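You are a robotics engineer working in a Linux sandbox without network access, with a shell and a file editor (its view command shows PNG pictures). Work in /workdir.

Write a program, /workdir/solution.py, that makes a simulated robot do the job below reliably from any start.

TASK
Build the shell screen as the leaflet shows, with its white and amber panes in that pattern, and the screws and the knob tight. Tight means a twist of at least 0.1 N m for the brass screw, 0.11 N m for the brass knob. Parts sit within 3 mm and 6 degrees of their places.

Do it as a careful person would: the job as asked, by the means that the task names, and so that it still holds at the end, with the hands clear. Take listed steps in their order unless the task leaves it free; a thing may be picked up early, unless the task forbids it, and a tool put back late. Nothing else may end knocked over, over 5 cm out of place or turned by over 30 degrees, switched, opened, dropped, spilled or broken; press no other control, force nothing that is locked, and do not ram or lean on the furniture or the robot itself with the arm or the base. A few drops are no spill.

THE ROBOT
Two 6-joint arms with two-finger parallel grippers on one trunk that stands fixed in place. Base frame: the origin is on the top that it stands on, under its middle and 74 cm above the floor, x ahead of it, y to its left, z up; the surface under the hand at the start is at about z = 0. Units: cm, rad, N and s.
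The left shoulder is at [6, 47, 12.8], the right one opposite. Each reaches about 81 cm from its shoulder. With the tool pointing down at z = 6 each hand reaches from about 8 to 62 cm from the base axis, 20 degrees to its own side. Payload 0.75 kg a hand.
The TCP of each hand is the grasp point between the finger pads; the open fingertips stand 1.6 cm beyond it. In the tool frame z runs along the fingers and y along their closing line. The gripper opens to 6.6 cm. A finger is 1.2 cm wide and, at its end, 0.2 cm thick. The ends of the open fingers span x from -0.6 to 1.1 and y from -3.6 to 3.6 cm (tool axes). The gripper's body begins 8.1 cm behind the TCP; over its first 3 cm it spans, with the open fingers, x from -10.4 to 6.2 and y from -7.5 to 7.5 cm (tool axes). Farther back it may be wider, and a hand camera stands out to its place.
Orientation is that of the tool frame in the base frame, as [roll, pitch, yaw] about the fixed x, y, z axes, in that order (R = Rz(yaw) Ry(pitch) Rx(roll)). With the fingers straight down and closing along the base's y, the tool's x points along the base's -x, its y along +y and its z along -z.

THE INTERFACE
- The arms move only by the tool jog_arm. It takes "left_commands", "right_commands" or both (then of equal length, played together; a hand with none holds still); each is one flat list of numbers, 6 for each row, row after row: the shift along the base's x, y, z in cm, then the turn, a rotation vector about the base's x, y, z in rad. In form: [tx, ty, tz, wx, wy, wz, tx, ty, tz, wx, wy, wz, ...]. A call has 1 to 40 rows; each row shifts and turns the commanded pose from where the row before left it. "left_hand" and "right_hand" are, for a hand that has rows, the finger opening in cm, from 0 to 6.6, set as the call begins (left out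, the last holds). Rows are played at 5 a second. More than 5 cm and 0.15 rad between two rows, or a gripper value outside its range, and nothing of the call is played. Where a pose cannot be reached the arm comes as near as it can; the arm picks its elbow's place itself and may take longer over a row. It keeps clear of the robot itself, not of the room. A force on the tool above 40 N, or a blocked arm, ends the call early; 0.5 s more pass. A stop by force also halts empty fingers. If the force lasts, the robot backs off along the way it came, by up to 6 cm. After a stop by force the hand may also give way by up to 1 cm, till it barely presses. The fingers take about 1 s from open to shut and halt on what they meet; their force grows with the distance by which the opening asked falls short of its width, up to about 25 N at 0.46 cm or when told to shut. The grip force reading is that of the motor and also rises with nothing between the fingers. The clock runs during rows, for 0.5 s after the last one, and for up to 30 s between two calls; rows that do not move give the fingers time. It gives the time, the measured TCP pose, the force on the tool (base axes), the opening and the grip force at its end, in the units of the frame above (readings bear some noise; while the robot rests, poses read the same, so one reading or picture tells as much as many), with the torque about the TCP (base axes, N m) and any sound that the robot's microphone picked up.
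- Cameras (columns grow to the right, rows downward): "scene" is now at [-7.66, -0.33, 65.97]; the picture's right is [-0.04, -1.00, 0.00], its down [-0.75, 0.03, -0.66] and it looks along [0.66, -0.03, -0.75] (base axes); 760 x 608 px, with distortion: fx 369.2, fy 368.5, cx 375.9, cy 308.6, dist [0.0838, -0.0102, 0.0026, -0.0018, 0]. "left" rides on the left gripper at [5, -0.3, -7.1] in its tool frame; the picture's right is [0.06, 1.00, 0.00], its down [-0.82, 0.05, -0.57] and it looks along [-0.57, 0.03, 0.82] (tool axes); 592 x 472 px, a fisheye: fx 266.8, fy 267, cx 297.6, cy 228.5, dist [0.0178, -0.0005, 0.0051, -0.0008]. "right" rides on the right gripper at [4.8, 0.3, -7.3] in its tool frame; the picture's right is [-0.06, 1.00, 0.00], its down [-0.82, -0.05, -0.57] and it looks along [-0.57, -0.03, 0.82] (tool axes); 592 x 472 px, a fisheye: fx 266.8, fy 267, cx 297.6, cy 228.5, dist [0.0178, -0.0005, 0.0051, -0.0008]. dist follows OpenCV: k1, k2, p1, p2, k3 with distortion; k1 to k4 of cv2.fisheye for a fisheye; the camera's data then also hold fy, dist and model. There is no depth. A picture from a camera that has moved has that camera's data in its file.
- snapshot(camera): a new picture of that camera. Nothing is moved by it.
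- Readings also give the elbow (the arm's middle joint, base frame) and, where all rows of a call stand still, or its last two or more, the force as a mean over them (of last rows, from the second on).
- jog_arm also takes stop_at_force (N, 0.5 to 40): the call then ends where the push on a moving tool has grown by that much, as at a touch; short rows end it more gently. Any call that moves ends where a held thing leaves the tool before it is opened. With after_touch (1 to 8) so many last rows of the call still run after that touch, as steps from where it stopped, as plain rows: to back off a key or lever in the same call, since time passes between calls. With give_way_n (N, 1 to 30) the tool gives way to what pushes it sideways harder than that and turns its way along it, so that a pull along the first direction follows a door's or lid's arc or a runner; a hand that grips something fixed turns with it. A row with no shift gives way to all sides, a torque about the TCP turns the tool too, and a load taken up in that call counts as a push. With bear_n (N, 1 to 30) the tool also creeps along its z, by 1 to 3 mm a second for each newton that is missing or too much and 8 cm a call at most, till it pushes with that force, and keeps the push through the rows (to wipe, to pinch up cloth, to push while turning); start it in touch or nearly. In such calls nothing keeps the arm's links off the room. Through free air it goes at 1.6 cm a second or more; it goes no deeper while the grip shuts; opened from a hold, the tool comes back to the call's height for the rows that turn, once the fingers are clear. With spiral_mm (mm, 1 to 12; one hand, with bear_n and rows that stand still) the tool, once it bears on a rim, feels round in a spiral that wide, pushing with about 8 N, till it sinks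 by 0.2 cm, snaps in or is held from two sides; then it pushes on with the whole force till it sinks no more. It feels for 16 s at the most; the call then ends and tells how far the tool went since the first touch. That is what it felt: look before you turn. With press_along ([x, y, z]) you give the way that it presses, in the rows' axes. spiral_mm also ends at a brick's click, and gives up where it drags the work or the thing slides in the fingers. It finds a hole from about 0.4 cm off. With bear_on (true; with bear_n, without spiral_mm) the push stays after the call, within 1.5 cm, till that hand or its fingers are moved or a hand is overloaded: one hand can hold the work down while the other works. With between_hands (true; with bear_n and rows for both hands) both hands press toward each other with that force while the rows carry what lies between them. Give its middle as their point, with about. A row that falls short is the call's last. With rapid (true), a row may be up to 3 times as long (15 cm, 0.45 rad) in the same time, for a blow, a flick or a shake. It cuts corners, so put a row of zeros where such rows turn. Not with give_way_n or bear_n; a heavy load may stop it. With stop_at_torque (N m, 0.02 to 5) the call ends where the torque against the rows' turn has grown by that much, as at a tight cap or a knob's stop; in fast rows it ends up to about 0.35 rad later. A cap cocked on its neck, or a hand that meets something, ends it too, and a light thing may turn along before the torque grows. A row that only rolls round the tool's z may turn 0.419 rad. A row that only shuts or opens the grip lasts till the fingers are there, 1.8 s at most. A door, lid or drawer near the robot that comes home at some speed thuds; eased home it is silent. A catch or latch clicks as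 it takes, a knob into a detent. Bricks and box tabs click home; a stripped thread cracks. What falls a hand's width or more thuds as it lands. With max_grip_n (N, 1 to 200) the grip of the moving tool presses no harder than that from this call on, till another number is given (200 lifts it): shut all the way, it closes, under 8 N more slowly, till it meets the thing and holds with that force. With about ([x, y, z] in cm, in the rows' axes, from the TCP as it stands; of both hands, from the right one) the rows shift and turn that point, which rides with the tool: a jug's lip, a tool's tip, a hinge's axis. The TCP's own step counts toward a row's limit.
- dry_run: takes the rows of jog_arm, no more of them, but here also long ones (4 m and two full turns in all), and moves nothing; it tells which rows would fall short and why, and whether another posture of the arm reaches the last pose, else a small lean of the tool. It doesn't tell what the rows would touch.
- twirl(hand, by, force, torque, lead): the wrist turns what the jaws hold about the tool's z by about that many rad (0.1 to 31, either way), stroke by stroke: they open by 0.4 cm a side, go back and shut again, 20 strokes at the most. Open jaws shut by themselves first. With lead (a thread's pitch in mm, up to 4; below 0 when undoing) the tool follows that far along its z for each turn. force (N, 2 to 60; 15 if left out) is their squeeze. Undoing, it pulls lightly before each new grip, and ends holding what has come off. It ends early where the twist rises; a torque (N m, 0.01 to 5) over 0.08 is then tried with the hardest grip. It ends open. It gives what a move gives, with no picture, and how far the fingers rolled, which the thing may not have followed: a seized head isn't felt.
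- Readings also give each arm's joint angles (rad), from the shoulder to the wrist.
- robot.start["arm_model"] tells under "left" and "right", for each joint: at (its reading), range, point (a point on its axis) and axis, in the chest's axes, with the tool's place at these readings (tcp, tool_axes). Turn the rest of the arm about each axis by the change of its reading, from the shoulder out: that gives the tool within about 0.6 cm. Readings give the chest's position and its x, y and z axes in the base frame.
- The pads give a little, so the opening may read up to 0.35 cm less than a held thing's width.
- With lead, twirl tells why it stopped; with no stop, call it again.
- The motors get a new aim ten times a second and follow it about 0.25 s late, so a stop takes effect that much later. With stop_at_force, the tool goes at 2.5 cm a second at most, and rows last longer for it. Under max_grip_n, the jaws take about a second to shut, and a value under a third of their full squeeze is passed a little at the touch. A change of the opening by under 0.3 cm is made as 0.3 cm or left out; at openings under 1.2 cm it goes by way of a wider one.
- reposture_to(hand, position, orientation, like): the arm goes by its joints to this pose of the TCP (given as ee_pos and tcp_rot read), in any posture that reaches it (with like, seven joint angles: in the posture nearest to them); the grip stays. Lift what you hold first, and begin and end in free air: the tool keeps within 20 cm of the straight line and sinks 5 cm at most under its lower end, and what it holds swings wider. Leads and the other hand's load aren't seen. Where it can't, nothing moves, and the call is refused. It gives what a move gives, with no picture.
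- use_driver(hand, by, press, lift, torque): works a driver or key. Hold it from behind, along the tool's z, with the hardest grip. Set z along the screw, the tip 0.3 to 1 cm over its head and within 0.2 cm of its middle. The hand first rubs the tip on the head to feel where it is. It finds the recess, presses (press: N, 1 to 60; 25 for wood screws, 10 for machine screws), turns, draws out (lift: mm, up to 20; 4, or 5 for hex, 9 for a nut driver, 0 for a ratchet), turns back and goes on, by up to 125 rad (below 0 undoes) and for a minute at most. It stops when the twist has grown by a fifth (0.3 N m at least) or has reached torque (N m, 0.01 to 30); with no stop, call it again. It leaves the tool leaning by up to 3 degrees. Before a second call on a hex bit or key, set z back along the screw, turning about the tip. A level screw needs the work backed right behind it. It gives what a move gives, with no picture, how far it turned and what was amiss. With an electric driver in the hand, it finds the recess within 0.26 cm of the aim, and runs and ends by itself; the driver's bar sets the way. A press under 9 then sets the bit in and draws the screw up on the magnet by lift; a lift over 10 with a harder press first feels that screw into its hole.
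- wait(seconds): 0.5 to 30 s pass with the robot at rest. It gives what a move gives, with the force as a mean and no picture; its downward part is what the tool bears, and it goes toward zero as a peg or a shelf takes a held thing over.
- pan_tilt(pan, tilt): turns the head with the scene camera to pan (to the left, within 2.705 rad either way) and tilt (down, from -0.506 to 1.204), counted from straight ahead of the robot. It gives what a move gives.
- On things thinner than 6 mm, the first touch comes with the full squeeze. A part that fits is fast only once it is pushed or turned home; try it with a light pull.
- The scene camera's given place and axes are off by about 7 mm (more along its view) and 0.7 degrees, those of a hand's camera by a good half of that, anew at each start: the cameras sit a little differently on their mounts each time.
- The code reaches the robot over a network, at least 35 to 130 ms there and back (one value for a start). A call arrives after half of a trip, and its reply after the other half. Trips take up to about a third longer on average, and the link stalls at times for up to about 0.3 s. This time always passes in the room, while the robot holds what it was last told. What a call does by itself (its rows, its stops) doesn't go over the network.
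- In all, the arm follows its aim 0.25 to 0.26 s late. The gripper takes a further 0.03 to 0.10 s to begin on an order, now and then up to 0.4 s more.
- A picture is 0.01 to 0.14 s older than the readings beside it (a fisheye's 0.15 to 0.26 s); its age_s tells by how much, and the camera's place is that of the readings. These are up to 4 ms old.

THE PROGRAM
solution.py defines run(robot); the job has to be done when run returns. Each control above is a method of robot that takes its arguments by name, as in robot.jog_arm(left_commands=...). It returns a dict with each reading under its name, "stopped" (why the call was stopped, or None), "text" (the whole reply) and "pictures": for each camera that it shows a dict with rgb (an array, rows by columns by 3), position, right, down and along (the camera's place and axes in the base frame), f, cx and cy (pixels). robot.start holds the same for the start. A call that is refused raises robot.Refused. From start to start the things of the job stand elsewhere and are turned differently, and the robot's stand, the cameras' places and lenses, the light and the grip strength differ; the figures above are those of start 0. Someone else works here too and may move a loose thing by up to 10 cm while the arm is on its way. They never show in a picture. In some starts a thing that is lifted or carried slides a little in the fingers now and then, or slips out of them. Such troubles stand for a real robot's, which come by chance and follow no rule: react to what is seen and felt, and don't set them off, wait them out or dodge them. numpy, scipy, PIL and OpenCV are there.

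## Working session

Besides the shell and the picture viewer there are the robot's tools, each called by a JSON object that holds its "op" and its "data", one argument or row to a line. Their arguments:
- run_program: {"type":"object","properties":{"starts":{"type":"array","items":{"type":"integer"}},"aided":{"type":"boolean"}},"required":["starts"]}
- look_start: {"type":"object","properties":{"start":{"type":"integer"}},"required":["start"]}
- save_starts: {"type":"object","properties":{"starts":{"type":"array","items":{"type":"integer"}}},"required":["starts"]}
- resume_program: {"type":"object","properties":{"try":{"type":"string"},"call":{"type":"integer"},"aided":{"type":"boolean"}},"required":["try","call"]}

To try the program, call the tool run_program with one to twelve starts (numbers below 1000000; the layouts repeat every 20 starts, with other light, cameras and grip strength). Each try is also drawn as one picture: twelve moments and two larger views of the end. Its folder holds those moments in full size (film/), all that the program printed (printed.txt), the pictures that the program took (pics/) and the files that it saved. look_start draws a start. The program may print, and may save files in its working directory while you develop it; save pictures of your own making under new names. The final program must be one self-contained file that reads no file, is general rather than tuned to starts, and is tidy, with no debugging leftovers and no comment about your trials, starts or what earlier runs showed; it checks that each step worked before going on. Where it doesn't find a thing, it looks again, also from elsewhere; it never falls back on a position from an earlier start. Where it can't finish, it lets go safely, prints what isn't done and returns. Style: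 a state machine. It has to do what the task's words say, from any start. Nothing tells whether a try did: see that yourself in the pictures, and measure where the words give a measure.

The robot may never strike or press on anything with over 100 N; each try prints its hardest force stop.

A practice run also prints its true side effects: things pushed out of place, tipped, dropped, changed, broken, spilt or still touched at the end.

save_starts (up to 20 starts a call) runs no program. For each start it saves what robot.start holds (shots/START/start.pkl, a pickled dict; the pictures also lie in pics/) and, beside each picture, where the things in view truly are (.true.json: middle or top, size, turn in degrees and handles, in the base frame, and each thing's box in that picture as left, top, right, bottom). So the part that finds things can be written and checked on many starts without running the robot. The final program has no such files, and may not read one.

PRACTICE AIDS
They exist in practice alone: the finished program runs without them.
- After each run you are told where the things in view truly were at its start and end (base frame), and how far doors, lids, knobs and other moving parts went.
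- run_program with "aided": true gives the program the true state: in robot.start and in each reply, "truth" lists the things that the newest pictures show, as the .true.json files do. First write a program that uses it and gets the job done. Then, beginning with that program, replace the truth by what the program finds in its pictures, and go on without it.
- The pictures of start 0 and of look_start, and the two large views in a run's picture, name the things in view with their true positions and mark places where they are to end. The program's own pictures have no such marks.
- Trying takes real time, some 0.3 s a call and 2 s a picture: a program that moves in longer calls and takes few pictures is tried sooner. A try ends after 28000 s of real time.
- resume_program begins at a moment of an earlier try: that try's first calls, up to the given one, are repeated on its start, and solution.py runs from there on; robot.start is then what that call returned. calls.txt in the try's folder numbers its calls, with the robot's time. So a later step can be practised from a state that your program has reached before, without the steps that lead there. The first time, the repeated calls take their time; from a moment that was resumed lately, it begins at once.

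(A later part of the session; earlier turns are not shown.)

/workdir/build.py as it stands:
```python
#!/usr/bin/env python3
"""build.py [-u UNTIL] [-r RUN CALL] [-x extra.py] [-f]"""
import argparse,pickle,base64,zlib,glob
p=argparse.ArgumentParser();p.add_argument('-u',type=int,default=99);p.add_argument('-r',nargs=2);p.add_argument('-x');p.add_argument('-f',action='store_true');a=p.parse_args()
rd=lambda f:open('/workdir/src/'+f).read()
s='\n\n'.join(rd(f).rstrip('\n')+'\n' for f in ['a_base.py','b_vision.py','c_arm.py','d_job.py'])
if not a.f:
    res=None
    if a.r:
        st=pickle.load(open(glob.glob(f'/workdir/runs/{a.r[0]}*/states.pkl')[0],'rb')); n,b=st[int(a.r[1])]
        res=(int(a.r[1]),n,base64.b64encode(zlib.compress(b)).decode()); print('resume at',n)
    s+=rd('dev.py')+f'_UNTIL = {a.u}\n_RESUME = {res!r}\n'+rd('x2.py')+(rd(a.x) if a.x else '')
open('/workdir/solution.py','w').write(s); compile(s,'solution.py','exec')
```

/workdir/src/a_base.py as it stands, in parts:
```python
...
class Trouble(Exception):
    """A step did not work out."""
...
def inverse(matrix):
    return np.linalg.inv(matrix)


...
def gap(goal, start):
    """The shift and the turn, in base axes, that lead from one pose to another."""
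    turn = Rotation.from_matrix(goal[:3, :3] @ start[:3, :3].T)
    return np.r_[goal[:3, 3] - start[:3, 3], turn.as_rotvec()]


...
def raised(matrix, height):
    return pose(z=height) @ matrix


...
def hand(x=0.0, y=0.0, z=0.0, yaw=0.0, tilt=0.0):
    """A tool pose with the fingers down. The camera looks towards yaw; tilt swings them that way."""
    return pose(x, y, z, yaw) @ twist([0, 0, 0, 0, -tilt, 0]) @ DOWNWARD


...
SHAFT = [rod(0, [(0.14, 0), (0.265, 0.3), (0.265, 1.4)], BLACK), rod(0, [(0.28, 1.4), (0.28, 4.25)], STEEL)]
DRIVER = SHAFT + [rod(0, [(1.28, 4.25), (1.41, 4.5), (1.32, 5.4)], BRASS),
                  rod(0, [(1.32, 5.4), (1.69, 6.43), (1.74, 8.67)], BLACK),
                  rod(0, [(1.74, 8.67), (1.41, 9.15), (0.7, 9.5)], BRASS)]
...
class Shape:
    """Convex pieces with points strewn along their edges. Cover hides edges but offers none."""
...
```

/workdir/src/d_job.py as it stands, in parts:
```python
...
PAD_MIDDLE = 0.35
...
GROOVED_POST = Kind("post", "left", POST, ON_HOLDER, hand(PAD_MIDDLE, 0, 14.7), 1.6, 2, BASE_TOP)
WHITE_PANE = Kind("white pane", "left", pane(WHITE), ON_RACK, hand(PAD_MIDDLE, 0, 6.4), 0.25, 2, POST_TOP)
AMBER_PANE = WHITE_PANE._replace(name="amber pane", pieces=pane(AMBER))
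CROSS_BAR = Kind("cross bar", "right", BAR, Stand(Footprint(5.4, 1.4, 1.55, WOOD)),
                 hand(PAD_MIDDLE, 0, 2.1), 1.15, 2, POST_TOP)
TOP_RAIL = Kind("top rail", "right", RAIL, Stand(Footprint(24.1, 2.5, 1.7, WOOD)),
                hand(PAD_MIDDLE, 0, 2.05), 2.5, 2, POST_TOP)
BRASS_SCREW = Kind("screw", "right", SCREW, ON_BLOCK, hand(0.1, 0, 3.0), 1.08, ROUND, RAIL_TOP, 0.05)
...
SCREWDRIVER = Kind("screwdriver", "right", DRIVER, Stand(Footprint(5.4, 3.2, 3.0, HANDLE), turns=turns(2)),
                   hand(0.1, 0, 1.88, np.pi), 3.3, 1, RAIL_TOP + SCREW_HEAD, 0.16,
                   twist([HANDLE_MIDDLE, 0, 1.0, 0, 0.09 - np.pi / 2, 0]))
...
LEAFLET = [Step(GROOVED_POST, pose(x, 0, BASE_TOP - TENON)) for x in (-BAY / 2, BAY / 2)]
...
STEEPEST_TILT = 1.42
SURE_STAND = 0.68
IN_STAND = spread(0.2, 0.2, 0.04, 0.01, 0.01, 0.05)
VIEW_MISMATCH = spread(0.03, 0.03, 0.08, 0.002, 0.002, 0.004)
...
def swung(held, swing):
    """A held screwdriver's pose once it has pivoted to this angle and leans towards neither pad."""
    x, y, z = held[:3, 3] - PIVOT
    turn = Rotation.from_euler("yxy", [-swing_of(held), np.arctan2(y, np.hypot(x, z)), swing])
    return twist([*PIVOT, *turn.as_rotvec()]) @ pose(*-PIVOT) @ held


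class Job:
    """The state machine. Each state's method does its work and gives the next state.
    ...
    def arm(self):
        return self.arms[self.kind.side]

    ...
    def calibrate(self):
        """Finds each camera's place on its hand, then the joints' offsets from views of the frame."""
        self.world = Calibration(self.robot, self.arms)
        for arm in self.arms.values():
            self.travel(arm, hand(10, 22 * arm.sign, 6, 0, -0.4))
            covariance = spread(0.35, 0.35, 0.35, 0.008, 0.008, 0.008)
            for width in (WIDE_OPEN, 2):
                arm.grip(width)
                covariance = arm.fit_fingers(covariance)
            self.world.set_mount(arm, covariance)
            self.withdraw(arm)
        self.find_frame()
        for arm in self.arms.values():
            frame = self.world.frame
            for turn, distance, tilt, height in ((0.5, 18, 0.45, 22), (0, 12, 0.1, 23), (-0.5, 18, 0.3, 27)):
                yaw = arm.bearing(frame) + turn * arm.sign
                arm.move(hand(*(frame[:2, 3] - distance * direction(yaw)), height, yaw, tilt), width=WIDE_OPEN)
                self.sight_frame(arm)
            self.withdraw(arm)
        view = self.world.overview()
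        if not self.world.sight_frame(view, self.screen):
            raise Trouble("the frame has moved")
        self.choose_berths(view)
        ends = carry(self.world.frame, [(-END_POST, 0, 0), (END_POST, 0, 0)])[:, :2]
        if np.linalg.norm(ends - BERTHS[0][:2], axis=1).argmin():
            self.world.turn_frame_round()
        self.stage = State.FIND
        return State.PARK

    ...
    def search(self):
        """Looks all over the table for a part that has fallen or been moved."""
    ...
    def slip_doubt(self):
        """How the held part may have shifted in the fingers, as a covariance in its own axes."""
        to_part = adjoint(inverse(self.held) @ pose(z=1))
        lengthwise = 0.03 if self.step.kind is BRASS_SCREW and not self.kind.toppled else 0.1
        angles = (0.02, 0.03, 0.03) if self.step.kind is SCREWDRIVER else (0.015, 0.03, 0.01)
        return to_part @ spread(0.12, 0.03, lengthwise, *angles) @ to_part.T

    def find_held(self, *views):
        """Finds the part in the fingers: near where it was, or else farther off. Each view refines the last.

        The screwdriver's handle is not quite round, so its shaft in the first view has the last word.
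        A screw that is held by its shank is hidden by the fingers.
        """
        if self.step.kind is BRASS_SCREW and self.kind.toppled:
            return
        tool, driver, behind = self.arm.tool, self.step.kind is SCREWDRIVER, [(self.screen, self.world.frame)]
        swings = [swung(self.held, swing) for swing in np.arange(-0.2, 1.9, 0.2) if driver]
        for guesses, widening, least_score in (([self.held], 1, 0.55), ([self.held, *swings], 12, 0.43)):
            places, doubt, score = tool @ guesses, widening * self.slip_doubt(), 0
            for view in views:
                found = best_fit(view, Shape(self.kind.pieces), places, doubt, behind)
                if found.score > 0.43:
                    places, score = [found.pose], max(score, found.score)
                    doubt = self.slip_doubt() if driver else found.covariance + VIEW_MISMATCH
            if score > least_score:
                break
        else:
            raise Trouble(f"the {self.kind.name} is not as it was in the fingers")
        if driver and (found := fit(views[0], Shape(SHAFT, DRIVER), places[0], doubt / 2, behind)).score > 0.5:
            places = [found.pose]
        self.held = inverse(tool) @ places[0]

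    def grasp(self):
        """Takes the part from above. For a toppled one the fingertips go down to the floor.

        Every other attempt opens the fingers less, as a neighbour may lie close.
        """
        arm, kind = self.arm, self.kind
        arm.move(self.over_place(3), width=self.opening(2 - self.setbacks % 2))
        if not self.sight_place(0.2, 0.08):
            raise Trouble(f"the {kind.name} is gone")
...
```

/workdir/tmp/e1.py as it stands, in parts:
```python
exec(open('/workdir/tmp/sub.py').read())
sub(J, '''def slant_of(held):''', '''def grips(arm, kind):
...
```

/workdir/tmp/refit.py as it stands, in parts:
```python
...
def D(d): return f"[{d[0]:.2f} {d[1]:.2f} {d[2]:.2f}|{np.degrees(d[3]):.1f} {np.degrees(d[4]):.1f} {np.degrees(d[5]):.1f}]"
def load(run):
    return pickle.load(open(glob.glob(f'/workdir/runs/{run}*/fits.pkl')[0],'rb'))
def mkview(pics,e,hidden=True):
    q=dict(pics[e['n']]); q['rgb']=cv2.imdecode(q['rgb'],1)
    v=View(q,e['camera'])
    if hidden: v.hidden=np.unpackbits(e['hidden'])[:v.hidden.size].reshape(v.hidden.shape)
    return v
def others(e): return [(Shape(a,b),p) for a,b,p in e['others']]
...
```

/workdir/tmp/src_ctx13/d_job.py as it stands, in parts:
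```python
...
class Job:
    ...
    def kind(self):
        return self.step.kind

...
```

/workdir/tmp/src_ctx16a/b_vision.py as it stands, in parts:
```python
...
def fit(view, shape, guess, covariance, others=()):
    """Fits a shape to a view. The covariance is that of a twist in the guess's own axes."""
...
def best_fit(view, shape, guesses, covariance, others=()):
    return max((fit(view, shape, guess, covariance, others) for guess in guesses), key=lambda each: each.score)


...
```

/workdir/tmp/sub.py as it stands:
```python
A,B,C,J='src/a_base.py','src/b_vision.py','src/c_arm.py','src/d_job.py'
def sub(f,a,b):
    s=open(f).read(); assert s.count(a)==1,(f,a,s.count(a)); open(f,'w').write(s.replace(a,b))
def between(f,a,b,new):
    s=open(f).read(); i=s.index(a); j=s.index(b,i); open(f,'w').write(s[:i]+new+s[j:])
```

View /workdir/tmp/a.png

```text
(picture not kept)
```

```bash
cd /workdir
grep -l "left the tool" runs/*/printed.txt; for f in runs/040_start22 runs/040_start31; do grep -B12 -A2 "STOP.*left the tool" $f/printed.txt | grep -v " fit " | cut -c1-170 | head -30; done; ls runs | sed -n '/^03[3-9]/p' | tr '\n' ' '
```

```text
runs/030_start0/printed.txt
runs/040_start22/printed.txt
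runs/040_start31/printed.txt
runs/051_start38/printed.txt
== #357 t=698 GRASP step 8 amber pane frame (22.67,2.68,-0.01|-0.0,-0.0,16.2)
   #358 left -> (44.18,31.36,9.89|0.0,-0.0,-100.0) err [0.00 -0.00 0.06|-0.1 -0.3 -0.0] F [0.9, 0.4, -0.3] w 2.29 
   #360 left -> (44.20,31.43,7.69|0.0,-0.0,-99.9) err [0.13 -0.08 -0.07|0.0 -0.0 -0.0] F [-0.5, -1.2, -0.6] w 2.29 
   #361 left -> (44.20,31.43,6.89|0.0,-0.0,-99.9) err [0.08 -0.03 -0.09|0.1 -0.1 0.0] F [0.3, -0.2, -1.4] w 2.29 
   #362 grip (0,) w 0.12 force 32.9
   #363 left -> (44.25,31.42,10.83|0.0,0.1,-99.9) err [0.03 -0.01 -0.17|-0.0 0.2 -0.1] F [6.1, -2.2, -0.1] w 0.12 
   #364 find_held held (-0.41,0.00,-6.30|0.1,0.1,0.1) 
== #364 t=709 CARRY step 8 amber pane frame (22.67,2.68,-0.01|-0.0,-0.0,16.2)
   #365 right -> (20.67,-14.56,22.80|-0.0,-37.2,106.2) err [-0.10 -0.05 -0.03|-0.0 -0.6 0.0] F [-1.7, -2.2, -4.2] w 6.58 
   #366 jog_arm STOP stopped in row 30 (left hand): the held thing left the tool; the commanded pose is now the measured one heard: thud
   #366 left -> (16.58,0.91,24.69|-0.1,-0.1,16.1) err [3.66 4.60 0.79|-0.8 -0.1 -18.4] F [-1.7, 6.6, -4.6] w 0.0 
CARRY: the left arm was stopped: stopped in row 30 (left hand): the held thing left the tool; the commanded pose is now the measured one
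== #448 t=861 GRASP step 11 top rail frame (23.38,-2.88,0.00|0.0,0.0,-16.0)
   #449 right -> (33.47,-26.43,5.64|-0.0,-0.0,-2.8) err [0.14 0.11 -0.02|0.2 -0.1 -0.1] F [0.8, 0.6, -1.3] w 4.48 
   #451 right -> (33.51,-26.42,3.44|-0.0,-0.0,-2.7) err [0.09 0.10 -0.02|0.3 -0.2 -0.0] F [0.5, -0.5, -0.1] w 4.48 
   #452 right -> (33.51,-26.42,2.64|-0.0,-0.0,-2.7) err [-0.03 -0.02 -0.09|-0.0 0.0 -0.0] F [0.4, -0.2, -0.8] w 4.48 
   #453 grip (0,) w 2.46 force 19.9
   #454 right -> (33.49,-26.42,6.59|-0.0,0.0,-2.9) err [0.00 -0.04 -0.08|0.1 -0.0 0.2] F [1.4, 1.1, -1.9] w 2.46 
   #455 find_held held (-0.28,-0.01,-1.99|0.1,-0.0,0.0) 
== #455 t=872 CARRY step 11 top rail frame (23.38,-2.88,0.00|0.0,0.0,-16.0)
   #456 left -> (27.80,12.48,22.82|-0.0,-37.2,-106.0) err [0.00 -0.10 -0.08|0.2 -0.7 -0.2] F [2.2, -3.1, 0.9] w 6.59 
   #457 jog_arm STOP stopped in row 4 (right hand): the held thing left the tool; the commanded pose is now the measured one 
   #457 right -> (23.66,-2.97,20.40|-0.0,0.1,-16.1) err [9.71 -23.55 -6.06|-0.1 0.2 13.4] F [3.3, 0.7, 2.4] w 0.0 
CARRY: the right arm was stopped: stopped in row 4 (right hand): the held thing left the tool; the commanded pose is now the measured one
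033_start1 033_start2 033_start4 033_start6 034_start4 034_start6 034_start8 034_start9 035_start1 035_start3 035_start5 035_start7 036_start1 036_start3 036_start7 037_start3 038_start3 039_start3 
```

```bash
cd /workdir && cat > tmp/slides.py <<'EOF'
import re,glob,sys
for f in sorted(glob.glob('/workdir/runs/*/printed.txt')):
    run=f.split('/')[3]
    if not any(run.startswith(a) for a in sys.argv[1:]): continue
    name=None; first=None; out=[]; low=[]
    prev=[]
    for l in open(f):
        m=re.match(r'== #(\d+) t=\d+ (\w+) step (\d+) (.*) frame',l)
        if m:
            st,step,name=m[2],int(m[3]),m[4]
            if st=='GRASP': first=None; flagged=False
        m=re.search(r'#(\d+) fit (\S+) score ([\d.]+)',l)
        if m: prev.append(float(m[3]))
        m=re.search(r'#(\d+) find_held held \(([-\d.]+),([-\d.]+),([-\d.]+)\|([-\d.]+),([-\d.]+)',l)
        if m and name!='screwdriver':
            v=[float(m[i]) for i in range(2,7)]
            if first is None: first=v; flagged=False
            if not flagged and (abs(v[2]-first[2])>0.25 or abs(v[4]-first[4])>3): out.append(f'#{m[1]} {st} {step} {name} {first}->{v}'); flagged=True
            if st=='CARRY' and min(prev[-2:])<0.5: low.append(f'{step}:{prev[-2:]}')
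    print(run,out,'LOW',low)
EOF
python3 tmp/slides.py 033 034 035 036 037 038 039 040 051
```

```text
033_start1 [] LOW []
033_start2 [] LOW []
033_start4 [] LOW []
033_start6 [] LOW []
034_start4 ['#308 CARRY 7 cross bar [-0.33, -0.03, -1.89, -1.8, -0.2]->[-0.49, -0.03, -2.16, -1.5, 1.0]', '#506 CARRY 12 screw [-0.21, -0.03, -3.29, -0.3, -0.2]->[-0.09, -0.03, -3.29, -0.8, -3.7]'] LOW ['5:[0.0, 0.83]', '12:[0.72, 0.05]']
034_start6 ['#134 INSERT 2 white pane [-0.35, 0.06, -6.39, 0.5, -0.7]->[-0.62, -0.02, -6.13, -0.2, 0.1]'] LOW []
034_start8 [] LOW ['5:[0.0, 0.82]']
034_start9 [] LOW ['5:[0.0, 0.84]']
035_start1 [] LOW ['5:[0.0, 0.77]']
035_start3 [] LOW ['5:[0.0, 0.75]']
035_start5 [] LOW ['5:[0.0, 0.86]']
035_start7 ['#77 INSERT 0 post [-0.44, -0.11, -14.86, -0.5, 0.1]->[-0.45, -0.08, -15.12, -0.3, -0.0]', '#345 CARRY 8 amber pane [-0.3, 0.01, -6.32, 0.2, 0.4]->[-0.29, -0.03, -6.61, -0.4, 0.6]'] LOW ['5:[0.0, 0.83]', '13:[0.79, 0.2]']
036_start1 [] LOW []
036_start3 [] LOW []
036_start7 [] LOW []
037_start3 [] LOW []
038_start3 [] LOW []
039_start3 [] LOW []
040_start22 ['#415 CARRY 9 white pane [-0.36, -0.0, -6.44, -0.0, 0.4]->[-0.37, -0.01, -6.87, -0.0, 0.5]'] LOW ['0:[0.0, 0.95]', '5:[0.0, 0.75]']
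040_start24 ['#786 INSERT 17 knob [-0.2, 0.01, -2.06, 0.0, 0.4]->[-0.27, 0.0, -1.8, 0.2, 0.7]'] LOW ['0:[0.0, 0.97]', '5:[0.0, 0.83]']
040_start26 ['#155 CARRY 3 amber pane [-0.51, 0.01, -6.35, 0.2, 1.9]->[-0.29, -0.02, -6.71, -0.0, 0.3]', '#331 CARRY 8 amber pane [-0.52, 0.03, -6.34, 0.4, 2.0]->[-0.36, -0.04, -6.98, -0.2, 0.7]'] LOW ['5:[0.0, 0.67]', '12:[0.77, 0.43]', '13:[0.96, 0.28]']
040_start30 ['#301 INSERT 6 cross bar [-0.27, -0.0, -1.95, -0.1, 1.1]->[-0.13, -0.01, -1.99, 0.0, -4.9]'] LOW ['5:[0.0, 0.82]', '13:[0.94, 0.0]']
040_start31 ['#173 INSERT 3 amber pane [-0.36, -0.06, -6.46, -0.6, 0.7]->[-0.34, -0.01, -6.86, 0.2, 0.6]', '#477 CARRY 11 top rail [-0.28, -0.01, -2.05, 0.1, -0.1]->[-0.28, 0.01, -2.5, 0.1, -0.1]'] LOW ['5:[0.0, 0.76]']
040_start32 [] LOW []
051_start33 [] LOW ['12:[0.62, 0.3]', '13:[0.87, 0.45]']
051_start34 ['#172 INSERT 3 amber pane [-0.43, 0.03, -6.29, 0.4, 1.5]->[-0.21, 0.01, -6.55, 0.1, 0.0]', '#488 INSERT 12 screw [-0.03, 0.01, -2.93, 0.2, -1.3]->[-0.05, 0.02, -2.89, 0.3, -4.5]', '#739 INSERT 17 knob [-0.04, -0.0, -2.2, -0.1, 0.1]->[-0.13, -0.01, -1.93, 0.2, -0.4]'] LOW ['0:[0.0, 0.93]']
051_start35 [] LOW []
051_start36 ['#128 CARRY 2 white pane [-0.29, 0.0, -6.35, 0.0, -0.3]->[-0.32, -0.02, -7.01, -0.0, -0.1]', '#443 INSERT 9 white pane [-0.25, 0.0, -6.44, 0.0, -0.8]->[-1.11, 0.03, -6.42, 0.1, 2.6]'] LOW ['5:[0.0, 0.84]', '9:[0.88, 0.27]', '9:[0.62, 0.17]', '9:[0.72, 0.18]', '9:[0.69, 0.21]', '9:[0.69, 0.17]', '9:[0.65, 0.25]', '9:[0.68, 0.18]']
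051_start37 ['#163 CARRY 3 amber pane [-0.57, -0.08, -6.32, -0.7, 2.0]->[-0.37, -0.07, -6.58, -0.6, 0.8]', '#193 CARRY 4 white pane [-0.37, -0.02, -6.49, -0.2, 0.6]->[-0.32, -0.03, -6.79, -0.2, 0.6]', '#279 INSERT 6 cross bar [-0.51, -0.0, -1.97, -0.0, 1.7]->[-0.49, -0.0, -2.23, -0.1, 0.3]', '#436 CARRY 10 amber pane [-0.64, -0.05, -6.46, -0.5, 1.4]->[-0.38, -0.07, -7.15, -0.5, -0.2]', '#801 INSERT 17 knob [-0.15, 0.0, -2.21, -0.1, 0.6]->[-0.22, -0.01, -1.95, 0.0, -0.4]'] LOW ['0:[0.0, 0.97]', '5:[0.0, 0.71]', '13:[0.93, 0.2]']
051_start38 [] LOW []
```

```bash
cd /workdir && grep -n "fingers" runs/051_start3[3467]/printed.txt | head -16 | cut -c1-140; python3 - <<'EOF'
import pickle
pics,log=pickle.load(open('/workdir/runs/051_start33/fits.pkl','rb'))
print(sorted(pics)[:12])
import json,glob,numpy as np
for s in range(20):
    t=json.load(open(glob.glob(f'/workdir/shots/{s}/pics/*scene*.true.json')[0]))
    th=t if isinstance(t,list) else t.get('things',t)
    print(s,[ (np.round(x['centre'][:2],1).tolist()) for x in th if 'post' in x['name']], [(np.round(x['centre'][:2],1).tolist(),x['yaw']) for x in th if 'frame' in x['name']])
EOF
python3 tmp/fv.py 051_start33 3 5 9 11 -c 2
```

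```text
runs/051_start33/printed.txt:4:   fingers left score 0.97 [-0.39 0.00 0.07|-0.1 0.1 0.1]
runs/051_start33/printed.txt:6:   fingers left score 0.97 [-0.37 0.01 0.05|-0.1 0.1 0.1]
runs/051_start33/printed.txt:10:   fingers right score 1.00 [-0.22 0.23 -0.17|0.2 -0.0 -0.1]
runs/051_start33/printed.txt:12:   fingers right score 0.99 [-0.23 0.24 -0.18|0.2 0.0 -0.1]
runs/051_start34/printed.txt:4:   fingers left score 0.98 [-0.09 0.10 -0.01|-0.1 0.4 -0.5]
runs/051_start34/printed.txt:6:   fingers left score 0.97 [-0.08 0.11 -0.02|-0.1 0.4 -0.5]
runs/051_start34/printed.txt:10:   fingers right score 1.00 [0.34 -0.42 0.38|-0.5 -0.2 0.2]
runs/051_start34/printed.txt:12:   fingers right score 1.00 [0.32 -0.42 0.37|-0.4 -0.1 0.1]
runs/051_start36/printed.txt:4:   fingers left score 0.97 [0.12 -0.08 0.62|0.2 0.2 -0.2]
runs/051_start36/printed.txt:6:   fingers left score 0.97 [0.13 -0.07 0.61|0.2 0.1 -0.2]
runs/051_start36/printed.txt:10:   fingers right score 0.97 [-0.09 0.22 -0.41|-0.2 -0.3 0.5]
runs/051_start36/printed.txt:12:   fingers right score 1.00 [-0.08 0.23 -0.42|-0.2 -0.3 0.5]
runs/051_start37/printed.txt:4:   fingers left score 1.00 [0.25 0.20 -0.19|-0.0 0.3 0.2]
runs/051_start37/printed.txt:6:   fingers left score 0.96 [0.26 0.20 -0.20|-0.0 0.2 0.2]
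runs/051_start37/printed.txt:10:   fingers right score 0.99 [-0.33 0.35 0.25|-0.0 -0.2 0.1]
runs/051_start37/printed.txt:12:   fingers right score 1.00 [-0.33 0.35 0.24|-0.0 -0.2 0.1]
[3, 5, 9, 11, 13, 15, 17, 19, 22, 24, 26, 28]
0 [[26.2, 21.9], [38.0, 19.8]] [([34.3, 2.7], -4.0)]
1 [[26.7, 20.4], [38.7, 19.4]] [([34.3, 2.0], -22.0)]
2 [[26.4, 23.9], [38.2, 21.9]] [([34.7, 3.8], -155.0)]
3 [[26.9, 18.9], [38.9, 19.6]] [([32.9, -2.7], 91.0)]
4 [[27.7, 20.5], [39.7, 20.2]] [([33.6, -1.0], 93.0)]
5 [[27.8, 16.8], [39.8, 17.4]] [([33.2, 1.3], 2.0)]
6 [[27.0, 20.5], [39.0, 20.5]] [([29.4, -2.1], -46.0)]
7 [[27.7, 20.5], [39.7, 20.4]] [([41.2, -2.1], 105.0)]
8 [[25.4, 21.3], [37.4, 20.5]] [([38.3, -0.4], 124.0)]
9 [[26.3, 14.8], [38.3, 14.7]] [([37.0, -6.8], 56.0)]
10 [[25.6, 20.4], [37.4, 18.3]] [([32.9, -3.3], 178.0)]
11 [[27.8, 20.5], [39.8, 20.0]] [([35.5, 2.2], -20.0)]
12 [[28.8, 18.8], [40.8, 19.3]] [([32.5, -2.8], 61.0)]
13 [[26.6, 18.4], [38.6, 19.0]] [([29.8, -5.3], 168.0)]
14 [[25.5, 25.4], [37.5, 24.9]] [([36.0, 1.8], -172.0)]
15 [[23.4, 21.0], [35.2, 18.5]] [([30.6, -4.6], 153.0)]
16 [[28.1, 18.8], [40.0, 20.1]] [([30.6, -2.3], 47.0)]
17 [[25.6, 19.7], [37.6, 18.7]] [([33.5, -5.8], -176.0)]
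18 [[26.0, 19.1], [38.0, 19.0]] [([30.3, -0.3], 29.0)]
19 [[23.8, 21.3], [35.7, 19.2]] [([35.5, -7.0], -21.0)]
```

View /workdir/tmp/a.png

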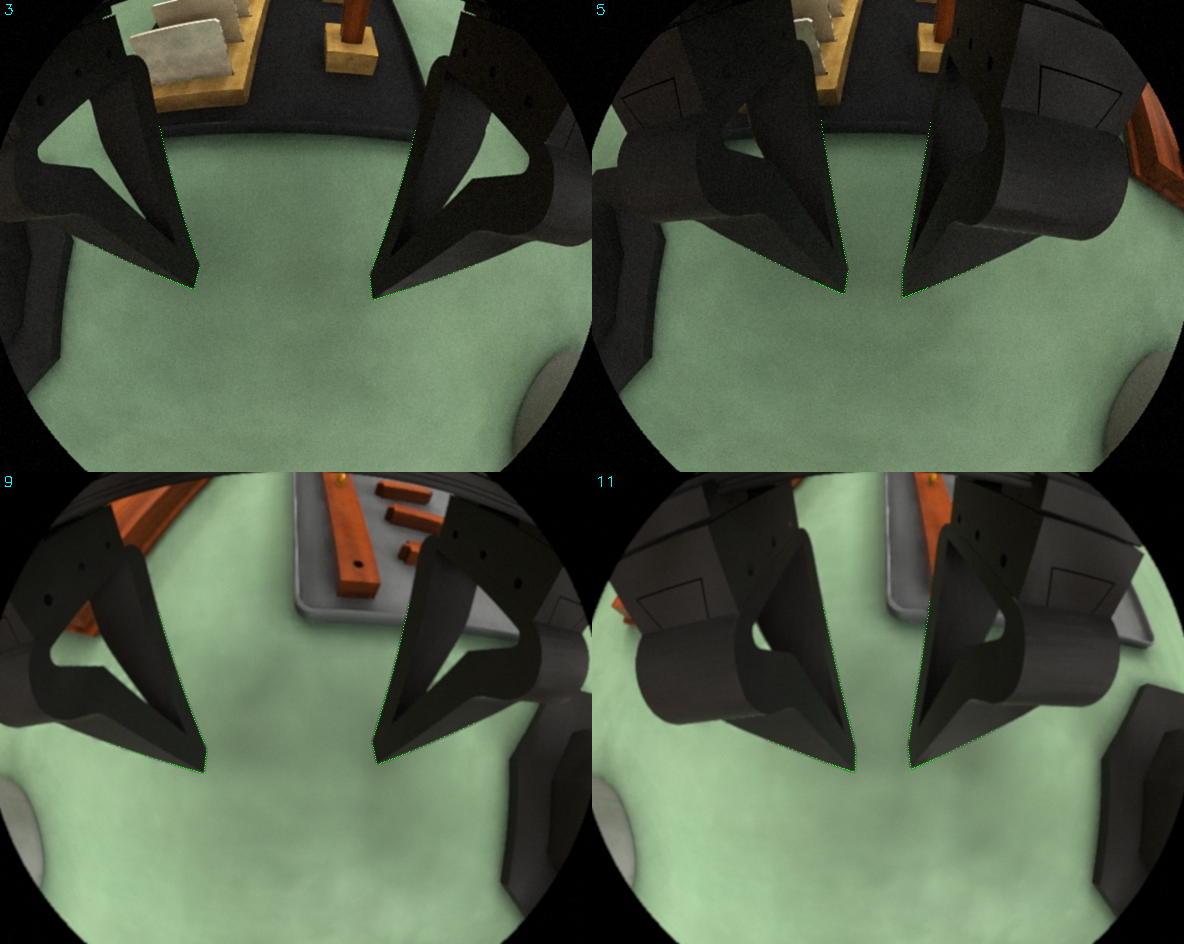

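```bash
cd /workdir && cat > tmp/e2.py <<'EOF'
exec(open('/workdir/tmp/sub.py').read())
sub(J, 'hand(10, 22 * arm.sign, 6, 0, -0.4)', 'hand(4, 22 * arm.sign, 6, 0, -0.4)')
sub(J, 'hand(PAD_MIDDLE, 0, 6.4), 0.25', 'hand(PAD_MIDDLE, 0, 5.7), 0.25')
sub(J, 'hand(PAD_MIDDLE, 0, 2.1), 1.15', 'hand(PAD_MIDDLE, 0, 1.95), 1.15')
sub(J, 'hand(PAD_MIDDLE, 0, 2.05), 2.5', 'hand(PAD_MIDDLE, 0, 1.95), 2.5')
between(J, '    def find_held(self, *views):', '    def grasp(self):', '''    def trace_held(self, views, guesses, doubt):
        """Fits the held part in views, each of which refines the last. Gives its pose and the scores."""
        scores = []
        for view in views:
            found = best_fit(view, Shape(self.kind.pieces), guesses, doubt, [(self.screen, self.world.frame)])
            scores.append(found.score)
            if found.score > SEEN:
                guesses = [found.pose]
                doubt = self.slip_doubt() if self.step.kind is SCREWDRIVER else found.covariance + VIEW_MISMATCH
        return guesses[0], scores

    def find_held(self, *views):
        """Finds the part in the fingers. Unless all views agree, it may have slid down or turned.

        The screwdriver's handle is not quite round, so its shaft in the first view has the last word.
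        A screw that is held by its shank is hidden by the fingers.
        """
        if self.step.kind is BRASS_SCREW and self.kind.toppled:
            return
        tool, doubt, driver = self.arm.tool, self.slip_doubt(), self.step.kind is SCREWDRIVER
        place, scores = self.trace_held(views, [tool @ self.held], doubt)
        if min(scores) < 0.55:
            swings = [swung(self.held, swing) for swing in np.arange(-0.2, 1.9, 0.2) if driver]
            rivals = [self.trace_held(views, [raised(tool @ self.held, -slide)], doubt) for slide in (0.5, 1)]
            rivals.append(self.trace_held(views[::-1], tool @ [self.held, *swings], 12 * doubt))
            rival = max(rivals, key=lambda each: sum(each[1]))
            if sum(rival[1]) > sum(scores) + 0.12 * len(views) or max(scores) < SEEN:
                place, scores = rival
        if max(scores) < SEEN:
            raise Trouble(f"the {self.kind.name} is not as it was in the fingers")
        if driver:
            found = fit(views[0], Shape(SHAFT, DRIVER), place, doubt / 2, [(self.screen, self.world.frame)])
            place = found.pose if found.score > 0.5 else place
        self.held = inverse(tool) @ place

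''')
sub(J, 'SURE_STAND = 0.68\n', 'SEEN = 0.43\nSURE_STAND = 0.68\n')
EOF
python3 tmp/e2.py && ./build.py -f && cat tmp/refit.py
```

```text
"""offline refit helpers"""
import sys,pickle,glob,cv2,numpy as np
sys.path.insert(0,'/workdir')
src='\n'.join(open('/workdir/src/'+f).read() for f in ['a_base.py','b_vision.py','c_arm.py','d_job.py'])
exec(src,globals())
np.set_printoptions(precision=2,suppress=True,linewidth=200)
def D(d): return f"[{d[0]:.2f} {d[1]:.2f} {d[2]:.2f}|{np.degrees(d[3]):.1f} {np.degrees(d[4]):.1f} {np.degrees(d[5]):.1f}]"
def load(run):
    return pickle.load(open(glob.glob(f'/workdir/runs/{run}*/fits.pkl')[0],'rb'))
def mkview(pics,e,hidden=True):
    q=dict(pics[e['n']]); q['rgb']=cv2.imdecode(q['rgb'],1)
    v=View(q,e['camera'])
    if hidden: v.hidden=np.unpackbits(e['hidden'])[:v.hidden.size].reshape(v.hidden.shape)
    return v
def others(e): return [(Shape(a,b),p) for a,b,p in e['others']]
def draw(v,sets,centre,half=40,z=6,g=1.3,mask=True):
    im=np.clip(v.rgb,0,255); im=(255*(im/255)**(1/g))
    if mask: im=im*np.where(v.hidden[...,None],[1,.7,.7],1)+v.hidden[...,None]*np.array([40,0,0])
    im=np.clip(im,0,255).astype(np.uint8)
    x0,y0=np.round(centre).astype(int)-half
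    im=cv2.warpAffine(im,np.array([[z,0,-(x0-.5)*z-.5],[0,z,-(y0-.5)*z-.5]],float),(2*half*z,2*half*z),flags=cv2.INTER_CUBIC)
    for pts,c in sets:
        for x,y in ((pts-[x0,y0]+.5)*z-.5).round().astype(int): cv2.circle(im,(int(x),int(y)),1,c,-1)
    return np.ascontiguousarray(im[::-1,::-1] if v.fisheye else im)
def save(ims,c=3):
    H=max(i.shape[0] for i in ims);W=max(i.shape[1] for i in ims);c=min(c,len(ims))
    M=np.zeros((H*((len(ims)+c-1)//c),W*c,3),np.uint8)
    for i,im in enumerate(ims): M[i//c*H:i//c*H+im.shape[0],i%c*W:i%c*W+im.shape[1]]=im
    cv2.imwrite('/workdir/tmp/a.png',M[...,::-1])
```

```bash
cd /workdir && python3 - <<'EOF'
exec(open('/workdir/tmp/sub.py').read())
sub(J,'sum(scores) + 0.12 * len(views) or','sum(scores) + 0.25 * (len(views) - 1) or')
EOF
cat > tmp/held_test.py <<'EOF'
exec(open('/workdir/tmp/refit.py').read())
import re,time
class FA: pass
for run in sys.argv[1:]:
    pics,log=load(run)
    txt=open(glob.glob(f'/workdir/runs/{run}*/printed.txt')[0]).read().split('\n')
    step=None; todo=[]
    for l in txt:
        m=re.match(r'== #(\d+) t=\d+ (\w+) step (\d+)',l)
        if m: step=int(m[3])
        m=re.search(r'#(\d+) sight_both',l)
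        if m: todo.append((int(m[1]),step))
    cnt=0
    for n,step in todo:
        kind=LEAFLET[step].kind
        es=[[e for e in log if e['n']==k and len(e['shape'][0])==len(kind.pieces) and np.allclose(e['shape'][0][0][0].shape,kind.pieces[0][0].shape)] for k in (n-1,n)]
        if not es[0] or not es[1] or min(es[0][0]['score'],es[1][0]['score'])>=0.55: continue
        cnt+=1
        if run.endswith('36') and n>430: continue
        views=[mkview(pics,e[0]) for e in es]
        j=object.__new__(Job); j.done=step; j.kind=kind; a=FA(); j.arms={kind.side:a}
        guess=es[0][0]['guess']; cam=views[0].camera
        a.tool=guess@kind.grip if kind is not SCREWDRIVER else guess@hand(0,0,6.8,np.pi)
        j.held=inverse(a.tool)@guess; j.screen,fr=others(es[0][0])[0]; j.world=FA(); j.world.frame=fr
        rec=[]; f0=Job.trace_held
        j.trace_held=lambda *x:(rec.append(f0(j,*x)) or rec[-1])
        t=time.time()
        try: j.find_held(*views)
        except Trouble as e: print(e)
        print(run,n,step,kind.name,'old',np.round([es[0][0]['score'],es[1][0]['score']],2),'new',[np.round(r[1],2).tolist() for r in rec],D(gap(a.tool@j.held,guess)),'%.1fs'%(time.time()-t))
EOF
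python3 tmp/held_test.py 051_start36 051_start33 051_start37 040_start26 040_start30 2>&1 | sed 's/051_start//;s/040_start//' | cut -c1-200
```

```text
36 74 0 post old [0.   0.92] new [[0.0, 0.91], [0.0, 0.9], [0.0, 0.91], [0.93, 0.62]] [-0.00 -0.03 0.04|-0.1 -0.0 0.1] 0.4s
36 248 5 cross bar old [0.   0.84] new [[0.0, 0.84], [0.0, 0.79], [0.0, 0.16], [0.84, 0.0]] [0.03 -0.00 -0.11|0.0 0.3 0.0] 0.2s
36 254 5 cross bar old [0.   0.77] new [[0.0, 0.78], [0.0, 0.51], [0.0, 0.24], [0.76, 0.0]] [-0.00 0.00 -0.01|0.0 0.1 0.0] 0.2s
36 257 5 cross bar old [0.   0.67] new [[0.0, 0.67], [0.0, 0.46], [0.0, 0.14], [0.67, 0.0]] [-0.01 0.00 0.02|0.1 0.2 0.0] 0.2s
36 283 6 cross bar old [0.  0.8] new [[0.0, 0.8], [0.0, 0.45], [0.0, 0.22], [0.79, 0.0]] [-0.01 0.00 0.04|-0.1 -0.4 -0.0] 0.2s
36 286 6 cross bar old [0.   0.67] new [[0.0, 0.67], [0.0, 0.64], [0.0, 0.11], [0.67, 0.0]] [0.01 -0.00 0.02|-0.1 -0.3 -0.0] 0.2s
36 310 7 cross bar old [0.   0.72] new [[0.0, 0.73], [0.0, 0.52], [0.0, 0.24], [0.71, 0.0]] [0.01 -0.00 0.00|0.3 0.9 0.0] 0.2s
36 314 7 cross bar old [0.   0.67] new [[0.0, 0.66], [0.0, 0.58], [0.0, 0.15], [0.67, 0.0]] [0.04 -0.01 0.01|-0.0 -0.0 0.0] 0.2s
36 319 7 cross bar old [0.   0.75] new [[0.0, 0.75], [0.0, 0.71], [0.0, 0.26], [0.75, 0.0]] [-0.00 0.00 0.00|-0.1 -0.2 -0.0] 0.2s
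36 328 7 cross bar old [0.   0.82] new [[0.0, 0.84], [0.0, 0.72], [0.0, 0.09], [0.82, 0.0]] [0.01 -0.00 -0.02|0.2 0.6 0.0] 0.2s
36 397 9 white pane old [0.88 0.27] new [[0.87, 0.31], [0.99, 0.59], [0.97, 0.64], [0.76, 0.97]] [-0.02 -0.03 -0.86|-0.6 1.5 0.0] 0.4s
36 403 9 white pane old [0.79 0.2 ] new [[0.79, 0.19], [0.87, 0.2], [0.82, 0.28], [0.85, 0.85]] [-0.90 -0.28 -0.56|-3.3 10.9 -0.6] 0.4s
36 414 9 white pane old [0.85 0.21] new [[0.81, 0.18], [0.88, 0.24], [0.82, 0.28], [0.83, 0.97]] [-1.08 -0.33 -0.56|-3.8 13.0 -0.4] 0.4s
36 420 9 white pane old [0.81 0.23] new [[0.81, 0.23], [0.96, 0.24], [0.86, 0.27], [0.78, 0.98]] [-0.78 -0.29 -0.48|-4.2 12.9 -0.4] 0.4s
36 428 9 white pane old [0.81 0.21] new [[0.81, 0.22], [0.92, 0.23], [0.84, 0.32], [0.78, 0.96]] [-0.95 -0.27 -0.53|-3.7 13.3 -0.3] 0.4s
33 75 0 post old [0.   0.91] new [[0.0, 0.91], [0.0, 0.9], [0.0, 0.9], [0.91, 0.0]] [0.06 -0.02 -0.03|-0.1 -0.2 0.0] 0.3s
33 272 5 cross bar old [0.   0.77] new [[0.0, 0.77], [0.0, 0.51], [0.0, 0.28], [0.78, 0.0]] [-0.00 -0.00 0.03|-0.0 0.0 0.0] 0.2s
33 275 5 cross bar old [0.  0.7] new [[0.0, 0.68], [0.0, 0.4], [0.0, 0.14], [0.72, 0.0]] [-0.01 0.00 0.03|0.1 0.2 0.0] 0.2s
33 300 6 cross bar old [0.   0.81] new [[0.0, 0.81], [0.0, 0.82], [0.0, 0.26], [0.81, 0.0]] [-0.00 0.00 -0.02|0.0 0.0 -0.0] 0.2s
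33 303 6 cross bar old [0.  0.7] new [[0.0, 0.7], [0.0, 0.43], [0.0, 0.2], [0.7, 0.0]] [-0.00 0.00 -0.01|0.1 0.2 0.0] 0.2s
33 327 7 cross bar old [0.   0.71] new [[0.0, 0.69], [0.48, 0.67], [0.0, 0.25], [0.71, 0.0]] [0.04 -0.03 -0.05|0.3 0.1 -0.1] 0.2s
33 559 12 screw old [0.62 0.3 ] new [[0.64, 0.38], [0.95, 0.26], [0.8, 0.15], [0.58, 0.88]] [0.11 -0.00 0.05|-0.1 -5.3 0.0] 0.3s
33 564 12 screw old [0.82 0.35] new [[0.82, 0.35], [0.91, 0.16], [0.8, 0.05], [0.64, 0.94]] [-0.01 -0.00 -0.01|0.5 -3.0 0.1] 0.3s
33 569 12 screw old [0.6 0. ] new [[0.6, 0.0], [0.58, 0.0], [0.0, 0.0], [0.0, 0.49]] [0.00 0.01 -0.00|0.0 0.1 -0.0] 0.2s
33 638 13 screw old [0.87 0.45] new [[0.74, 0.46], [0.91, 0.34], [0.62, 0.22], [0.72, 0.84]] [0.07 -0.01 0.05|-0.7 -3.2 -0.0] 0.4s
33 645 13 screw old [0.88 0.  ] new [[0.88, 0.0], [0.74, 0.0], [0.35, 0.0], [0.0, 0.91]] [0.04 -0.01 0.00|0.2 0.5 -0.0] 0.2s
33 761 15 screwdriver old [0.53 0.84] new [[0.52, 0.85], [0.48, 0.77], [0.44, 0.21], [0.84, 0.53]] [-0.01 -0.00 0.01|-0.1 0.3 -0.2] 2.4s
37 65 0 post old [0.   0.97] new [[0.0, 0.97], [0.65, 0.92], [0.0, 0.88], [0.98, 0.72]] [0.05 0.02 -0.04|0.0 -0.1 -0.3] 0.4s
37 77 0 post old [0.   0.96] new [[0.0, 0.96], [0.0, 0.95], [0.0, 0.95], [0.95, 0.0]] [0.07 -0.03 -0.00|-0.0 -0.5 -0.0] 0.3s
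37 243 5 cross bar old [0.   0.71] new [[0.0, 0.71], [0.0, 0.49], [0.0, 0.3], [0.74, 0.0]] [0.01 0.01 -0.23|-0.5 -1.5 -0.1] 0.2s
37 249 5 cross bar old [0.   0.69] new [[0.0, 0.71], [0.0, 0.39], [0.0, 0.19], [0.7, 0.0]] [-0.00 -0.00 0.06|-0.1 -0.4 -0.0] 0.2s
37 254 5 cross bar old [0.   0.74] new [[0.0, 0.76], [0.0, 0.36], [0.0, 0.12], [0.79, 0.72]] [0.01 -0.03 0.07|-0.5 0.5 -0.2] 0.2s
37 287 6 cross bar old [0.   0.86] new [[0.0, 0.86], [0.0, 0.72], [0.0, 0.24], [0.87, 0.0]] [0.00 -0.00 0.01|-0.3 -0.7 -0.0] 0.2s
37 290 6 cross bar old [0.   0.67] new [[0.0, 0.67], [0.0, 0.55], [0.0, 0.08], [0.65, 0.0]] [0.01 -0.00 0.01|-0.1 -0.4 -0.0] 0.2s
37 327 7 cross bar old [0.   0.74] new [[0.0, 0.74], [0.0, 0.3], [0.0, 0.1], [0.72, 0.0]] [0.01 -0.00 0.03|-0.1 -0.3 -0.0] 0.2s
37 516 12 screw old [0.88 0.  ] new [[0.93, 0.0], [0.78, 0.0], [0.51, 0.0], [0.0, 0.94]] [-0.05 0.01 -0.00|0.1 0.4 -0.0] 0.2s
37 584 13 screw old [0.93 0.2 ] new [[0.93, 0.2], [0.87, 0.05], [0.51, 0.1], [0.2, 0.9]] [0.04 -0.01 -0.00|-0.1 -0.5 -0.0] 0.3s
37 588 13 screw old [0.86 0.34] new [[0.86, 0.34], [0.88, 0.17], [0.75, 0.2], [0.32, 0.88]] [0.02 -0.01 -0.00|-0.2 -0.5 -0.0] 0.3s
37 591 13 screw old [0.65 0.  ] new [[0.65, 0.0], [1.0, 0.0], [0.54, 0.13], [0.0, 0.71]] [0.20 -0.06 -0.49|0.0 0.1 -0.0] 0.3s
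37 601 13 screw old [0.97 0.  ] new [[0.9, 0.0], [0.38, 0.0], [0.35, 0.26], [0.0, 0.9]] [0.03 -0.01 0.00|-0.0 -0.1 0.0] 0.2s
26 73 0 post old [0.   0.95] new [[0.0, 0.95], [0.0, 0.95], [0.0, 0.96], [0.95, 0.0]] [0.06 0.01 0.02|0.0 -0.3 -0.0] 0.3s
26 237 5 cross bar old [0.   0.67] new [[0.0, 0.67], [0.0, 0.71], [0.0, 0.1], [0.67, 0.0]] [0.01 0.00 -0.15|-0.0 -0.3 -0.0] 0.2s
26 241 5 cross bar old [0.  0.8] new [[0.0, 0.8], [0.0, 0.62], [0.0, 0.26], [0.78, 0.0]] [0.01 -0.00 0.02|0.1 0.4 0.0] 0.2s
26 244 5 cross bar old [0.   0.63] new [[0.0, 0.63], [0.0, 0.38], [0.0, 0.1], [0.63, 0.0]] [-0.01 0.00 0.02|0.3 0.9 0.0] 0.2s
26 269 6 cross bar old [0.   0.77] new [[0.0, 0.77], [0.0, 0.56], [0.0, 0.24], [0.77, 0.0]] [-0.01 0.01 -0.00|-0.0 -0.2 -0.0] 0.2s
26 272 6 cross bar old [0.   0.69] new [[0.0, 0.69], [0.0, 0.47], [0.0, 0.18], [0.66, 0.0]] [0.02 -0.01 0.01|-0.0 -0.1 -0.0] 0.3s
26 467 12 screw old [0.77 0.43] new [[0.77, 0.46], [0.82, 0.17], [0.24, 0.3], [0.81, 0.69]] [-0.03 -0.00 0.11|-0.0 -0.9 0.0] 0.4s
26 474 12 screw old [0.7  0.27] new [[0.74, 0.27], [0.89, 0.09], [0.46, 0.14], [0.83, 0.73]] [-0.02 -0.00 0.05|0.4 -0.6 0.1] 0.3s
26 477 12 screw old [0.76 0.  ] new [[0.76, 0.0], [0.63, 0.0], [0.24, 0.0], [0.0, 1.0]] [-0.04 -0.00 -0.00|0.1 0.7 -0.0] 0.2s
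26 551 13 screw old [0.96 0.28] new [[0.96, 0.39], [0.9, 0.17], [0.6, 0.24], [0.62, 1.0]] [0.00 -0.01 -0.05|-0.2 0.4 -0.0] 0.3s
26 557 13 screw old [0.95 0.1 ] new [[0.96, 0.08], [0.83, 0.1], [0.59, 0.15], [0.2, 0.95]] [0.01 -0.01 -0.01|-0.2 -0.3 0.0] 0.3s
26 560 13 screw old [0.68 0.  ] new [[0.68, 0.0], [0.48, 0.0], [0.57, 0.07], [0.0, 0.68]] [0.01 -0.00 0.00|-0.0 -0.1 0.0] 0.2s
30 69 0 post old [0.   0.94] new [[0.0, 0.95], [0.0, 0.94], [0.0, 0.97], [0.97, 0.0]] [-0.00 -0.03 0.00|-0.1 0.1 0.0] 0.3s
30 236 5 cross bar old [0.   0.82] new [[0.0, 0.81], [0.0, 0.82], [0.0, 0.14], [0.82, 0.87]] [0.02 -0.04 -0.04|-1.1 -0.8 -0.3] 0.2s
30 241 5 cross bar old [0.   0.78] new [[0.0, 0.79], [0.0, 0.86], [0.0, 0.24], [0.79, 0.0]] [0.02 -0.01 0.03|-0.1 -0.0 0.0] 0.2s
30 244 5 cross bar old [0.   0.87] new [[0.0, 0.88], [0.0, 0.59], [0.0, 0.12], [0.86, 0.0]] [-0.01 0.00 0.00|0.1 0.5 0.0] 0.2s
30 272 6 cross bar old [0.   0.89] new [[0.0, 0.89], [0.0, 0.86], [0.0, 0.19], [0.9, 0.87]] [0.00 -0.02 0.03|-0.6 -0.4 -0.0] 0.2s
30 276 6 cross bar old [0.   0.91] new [[0.0, 0.9], [0.0, 0.9], [0.0, 0.16], [0.91, 0.0]] [0.02 -0.00 0.01|0.0 -0.0 -0.0] 0.2s
30 284 6 cross bar old [0.   0.89] new [[0.0, 0.89], [0.0, 0.85], [0.0, 0.24], [0.89, 0.0]] [-0.01 0.00 -0.01|-0.0 -0.1 -0.0] 0.2s
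30 288 6 cross bar old [0.   0.89] new [[0.0, 0.89], [0.0, 0.84], [0.0, 0.21], [0.89, 0.0]] [0.01 -0.00 0.03|-0.1 -0.8 -0.0] 0.2s
30 301 6 cross bar old [0.   0.75] new [[0.0, 0.74], [0.0, 0.42], [0.0, 0.12], [0.85, 0.0]] [0.07 -0.02 0.00|-0.8 -3.4 -0.1] 0.2s
30 307 6 cross bar old [0.   0.85] new [[0.0, 0.87], [0.0, 0.63], [0.0, 0.19], [0.8, 0.0]] [0.03 -0.01 0.02|-0.4 -1.8 -0.1] 0.2s
30 310 6 cross bar old [0.  0.8] new [[0.0, 0.82], [0.0, 0.55], [0.0, 0.1], [0.81, 0.0]] [0.02 -0.00 -0.00|-0.2 -0.7 -0.0] 0.2s
30 339 7 cross bar old [0.   0.76] new [[0.0, 0.73], [0.0, 0.56], [0.0, 0.1], [0.81, 0.0]] [0.02 -0.00 0.00|-0.3 -1.2 -0.0] 0.2s
30 537 12 screw old [0.81 0.  ] new [[0.77, 0.0], [0.85, 0.0], [0.35, 0.0], [0.0, 0.81]] [0.04 -0.01 0.00|-0.0 0.0 0.0] 0.2s
30 611 13 screw old [0.94 0.  ] new [[0.93, 0.0], [0.91, 0.25], [0.58, 0.26], [0.8, 0.94]] [-0.01 0.01 0.05|-0.1 -1.8 -0.0] 0.3s
30 615 13 screw old [0.95 0.55] new [[0.94, 0.55], [0.85, 0.0], [0.72, 0.38], [0.7, 0.91]] [0.01 0.01 -0.01|0.1 -0.2 0.0] 0.3s
30 618 13 screw old [0.97 0.  ] new [[0.97, 0.0], [0.72, 0.0], [0.5, 0.33], [0.0, 0.97]] [0.05 -0.01 0.00|0.0 0.0 -0.0] 0.3s
30 794 17 knob old [0.88 0.48] new [[0.88, 0.49], [0.64, 0.44], [0.52, 0.17], [1.0, 0.89]] [-0.02 0.02 -0.05|0.8 0.4 0.4] 0.4s
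```

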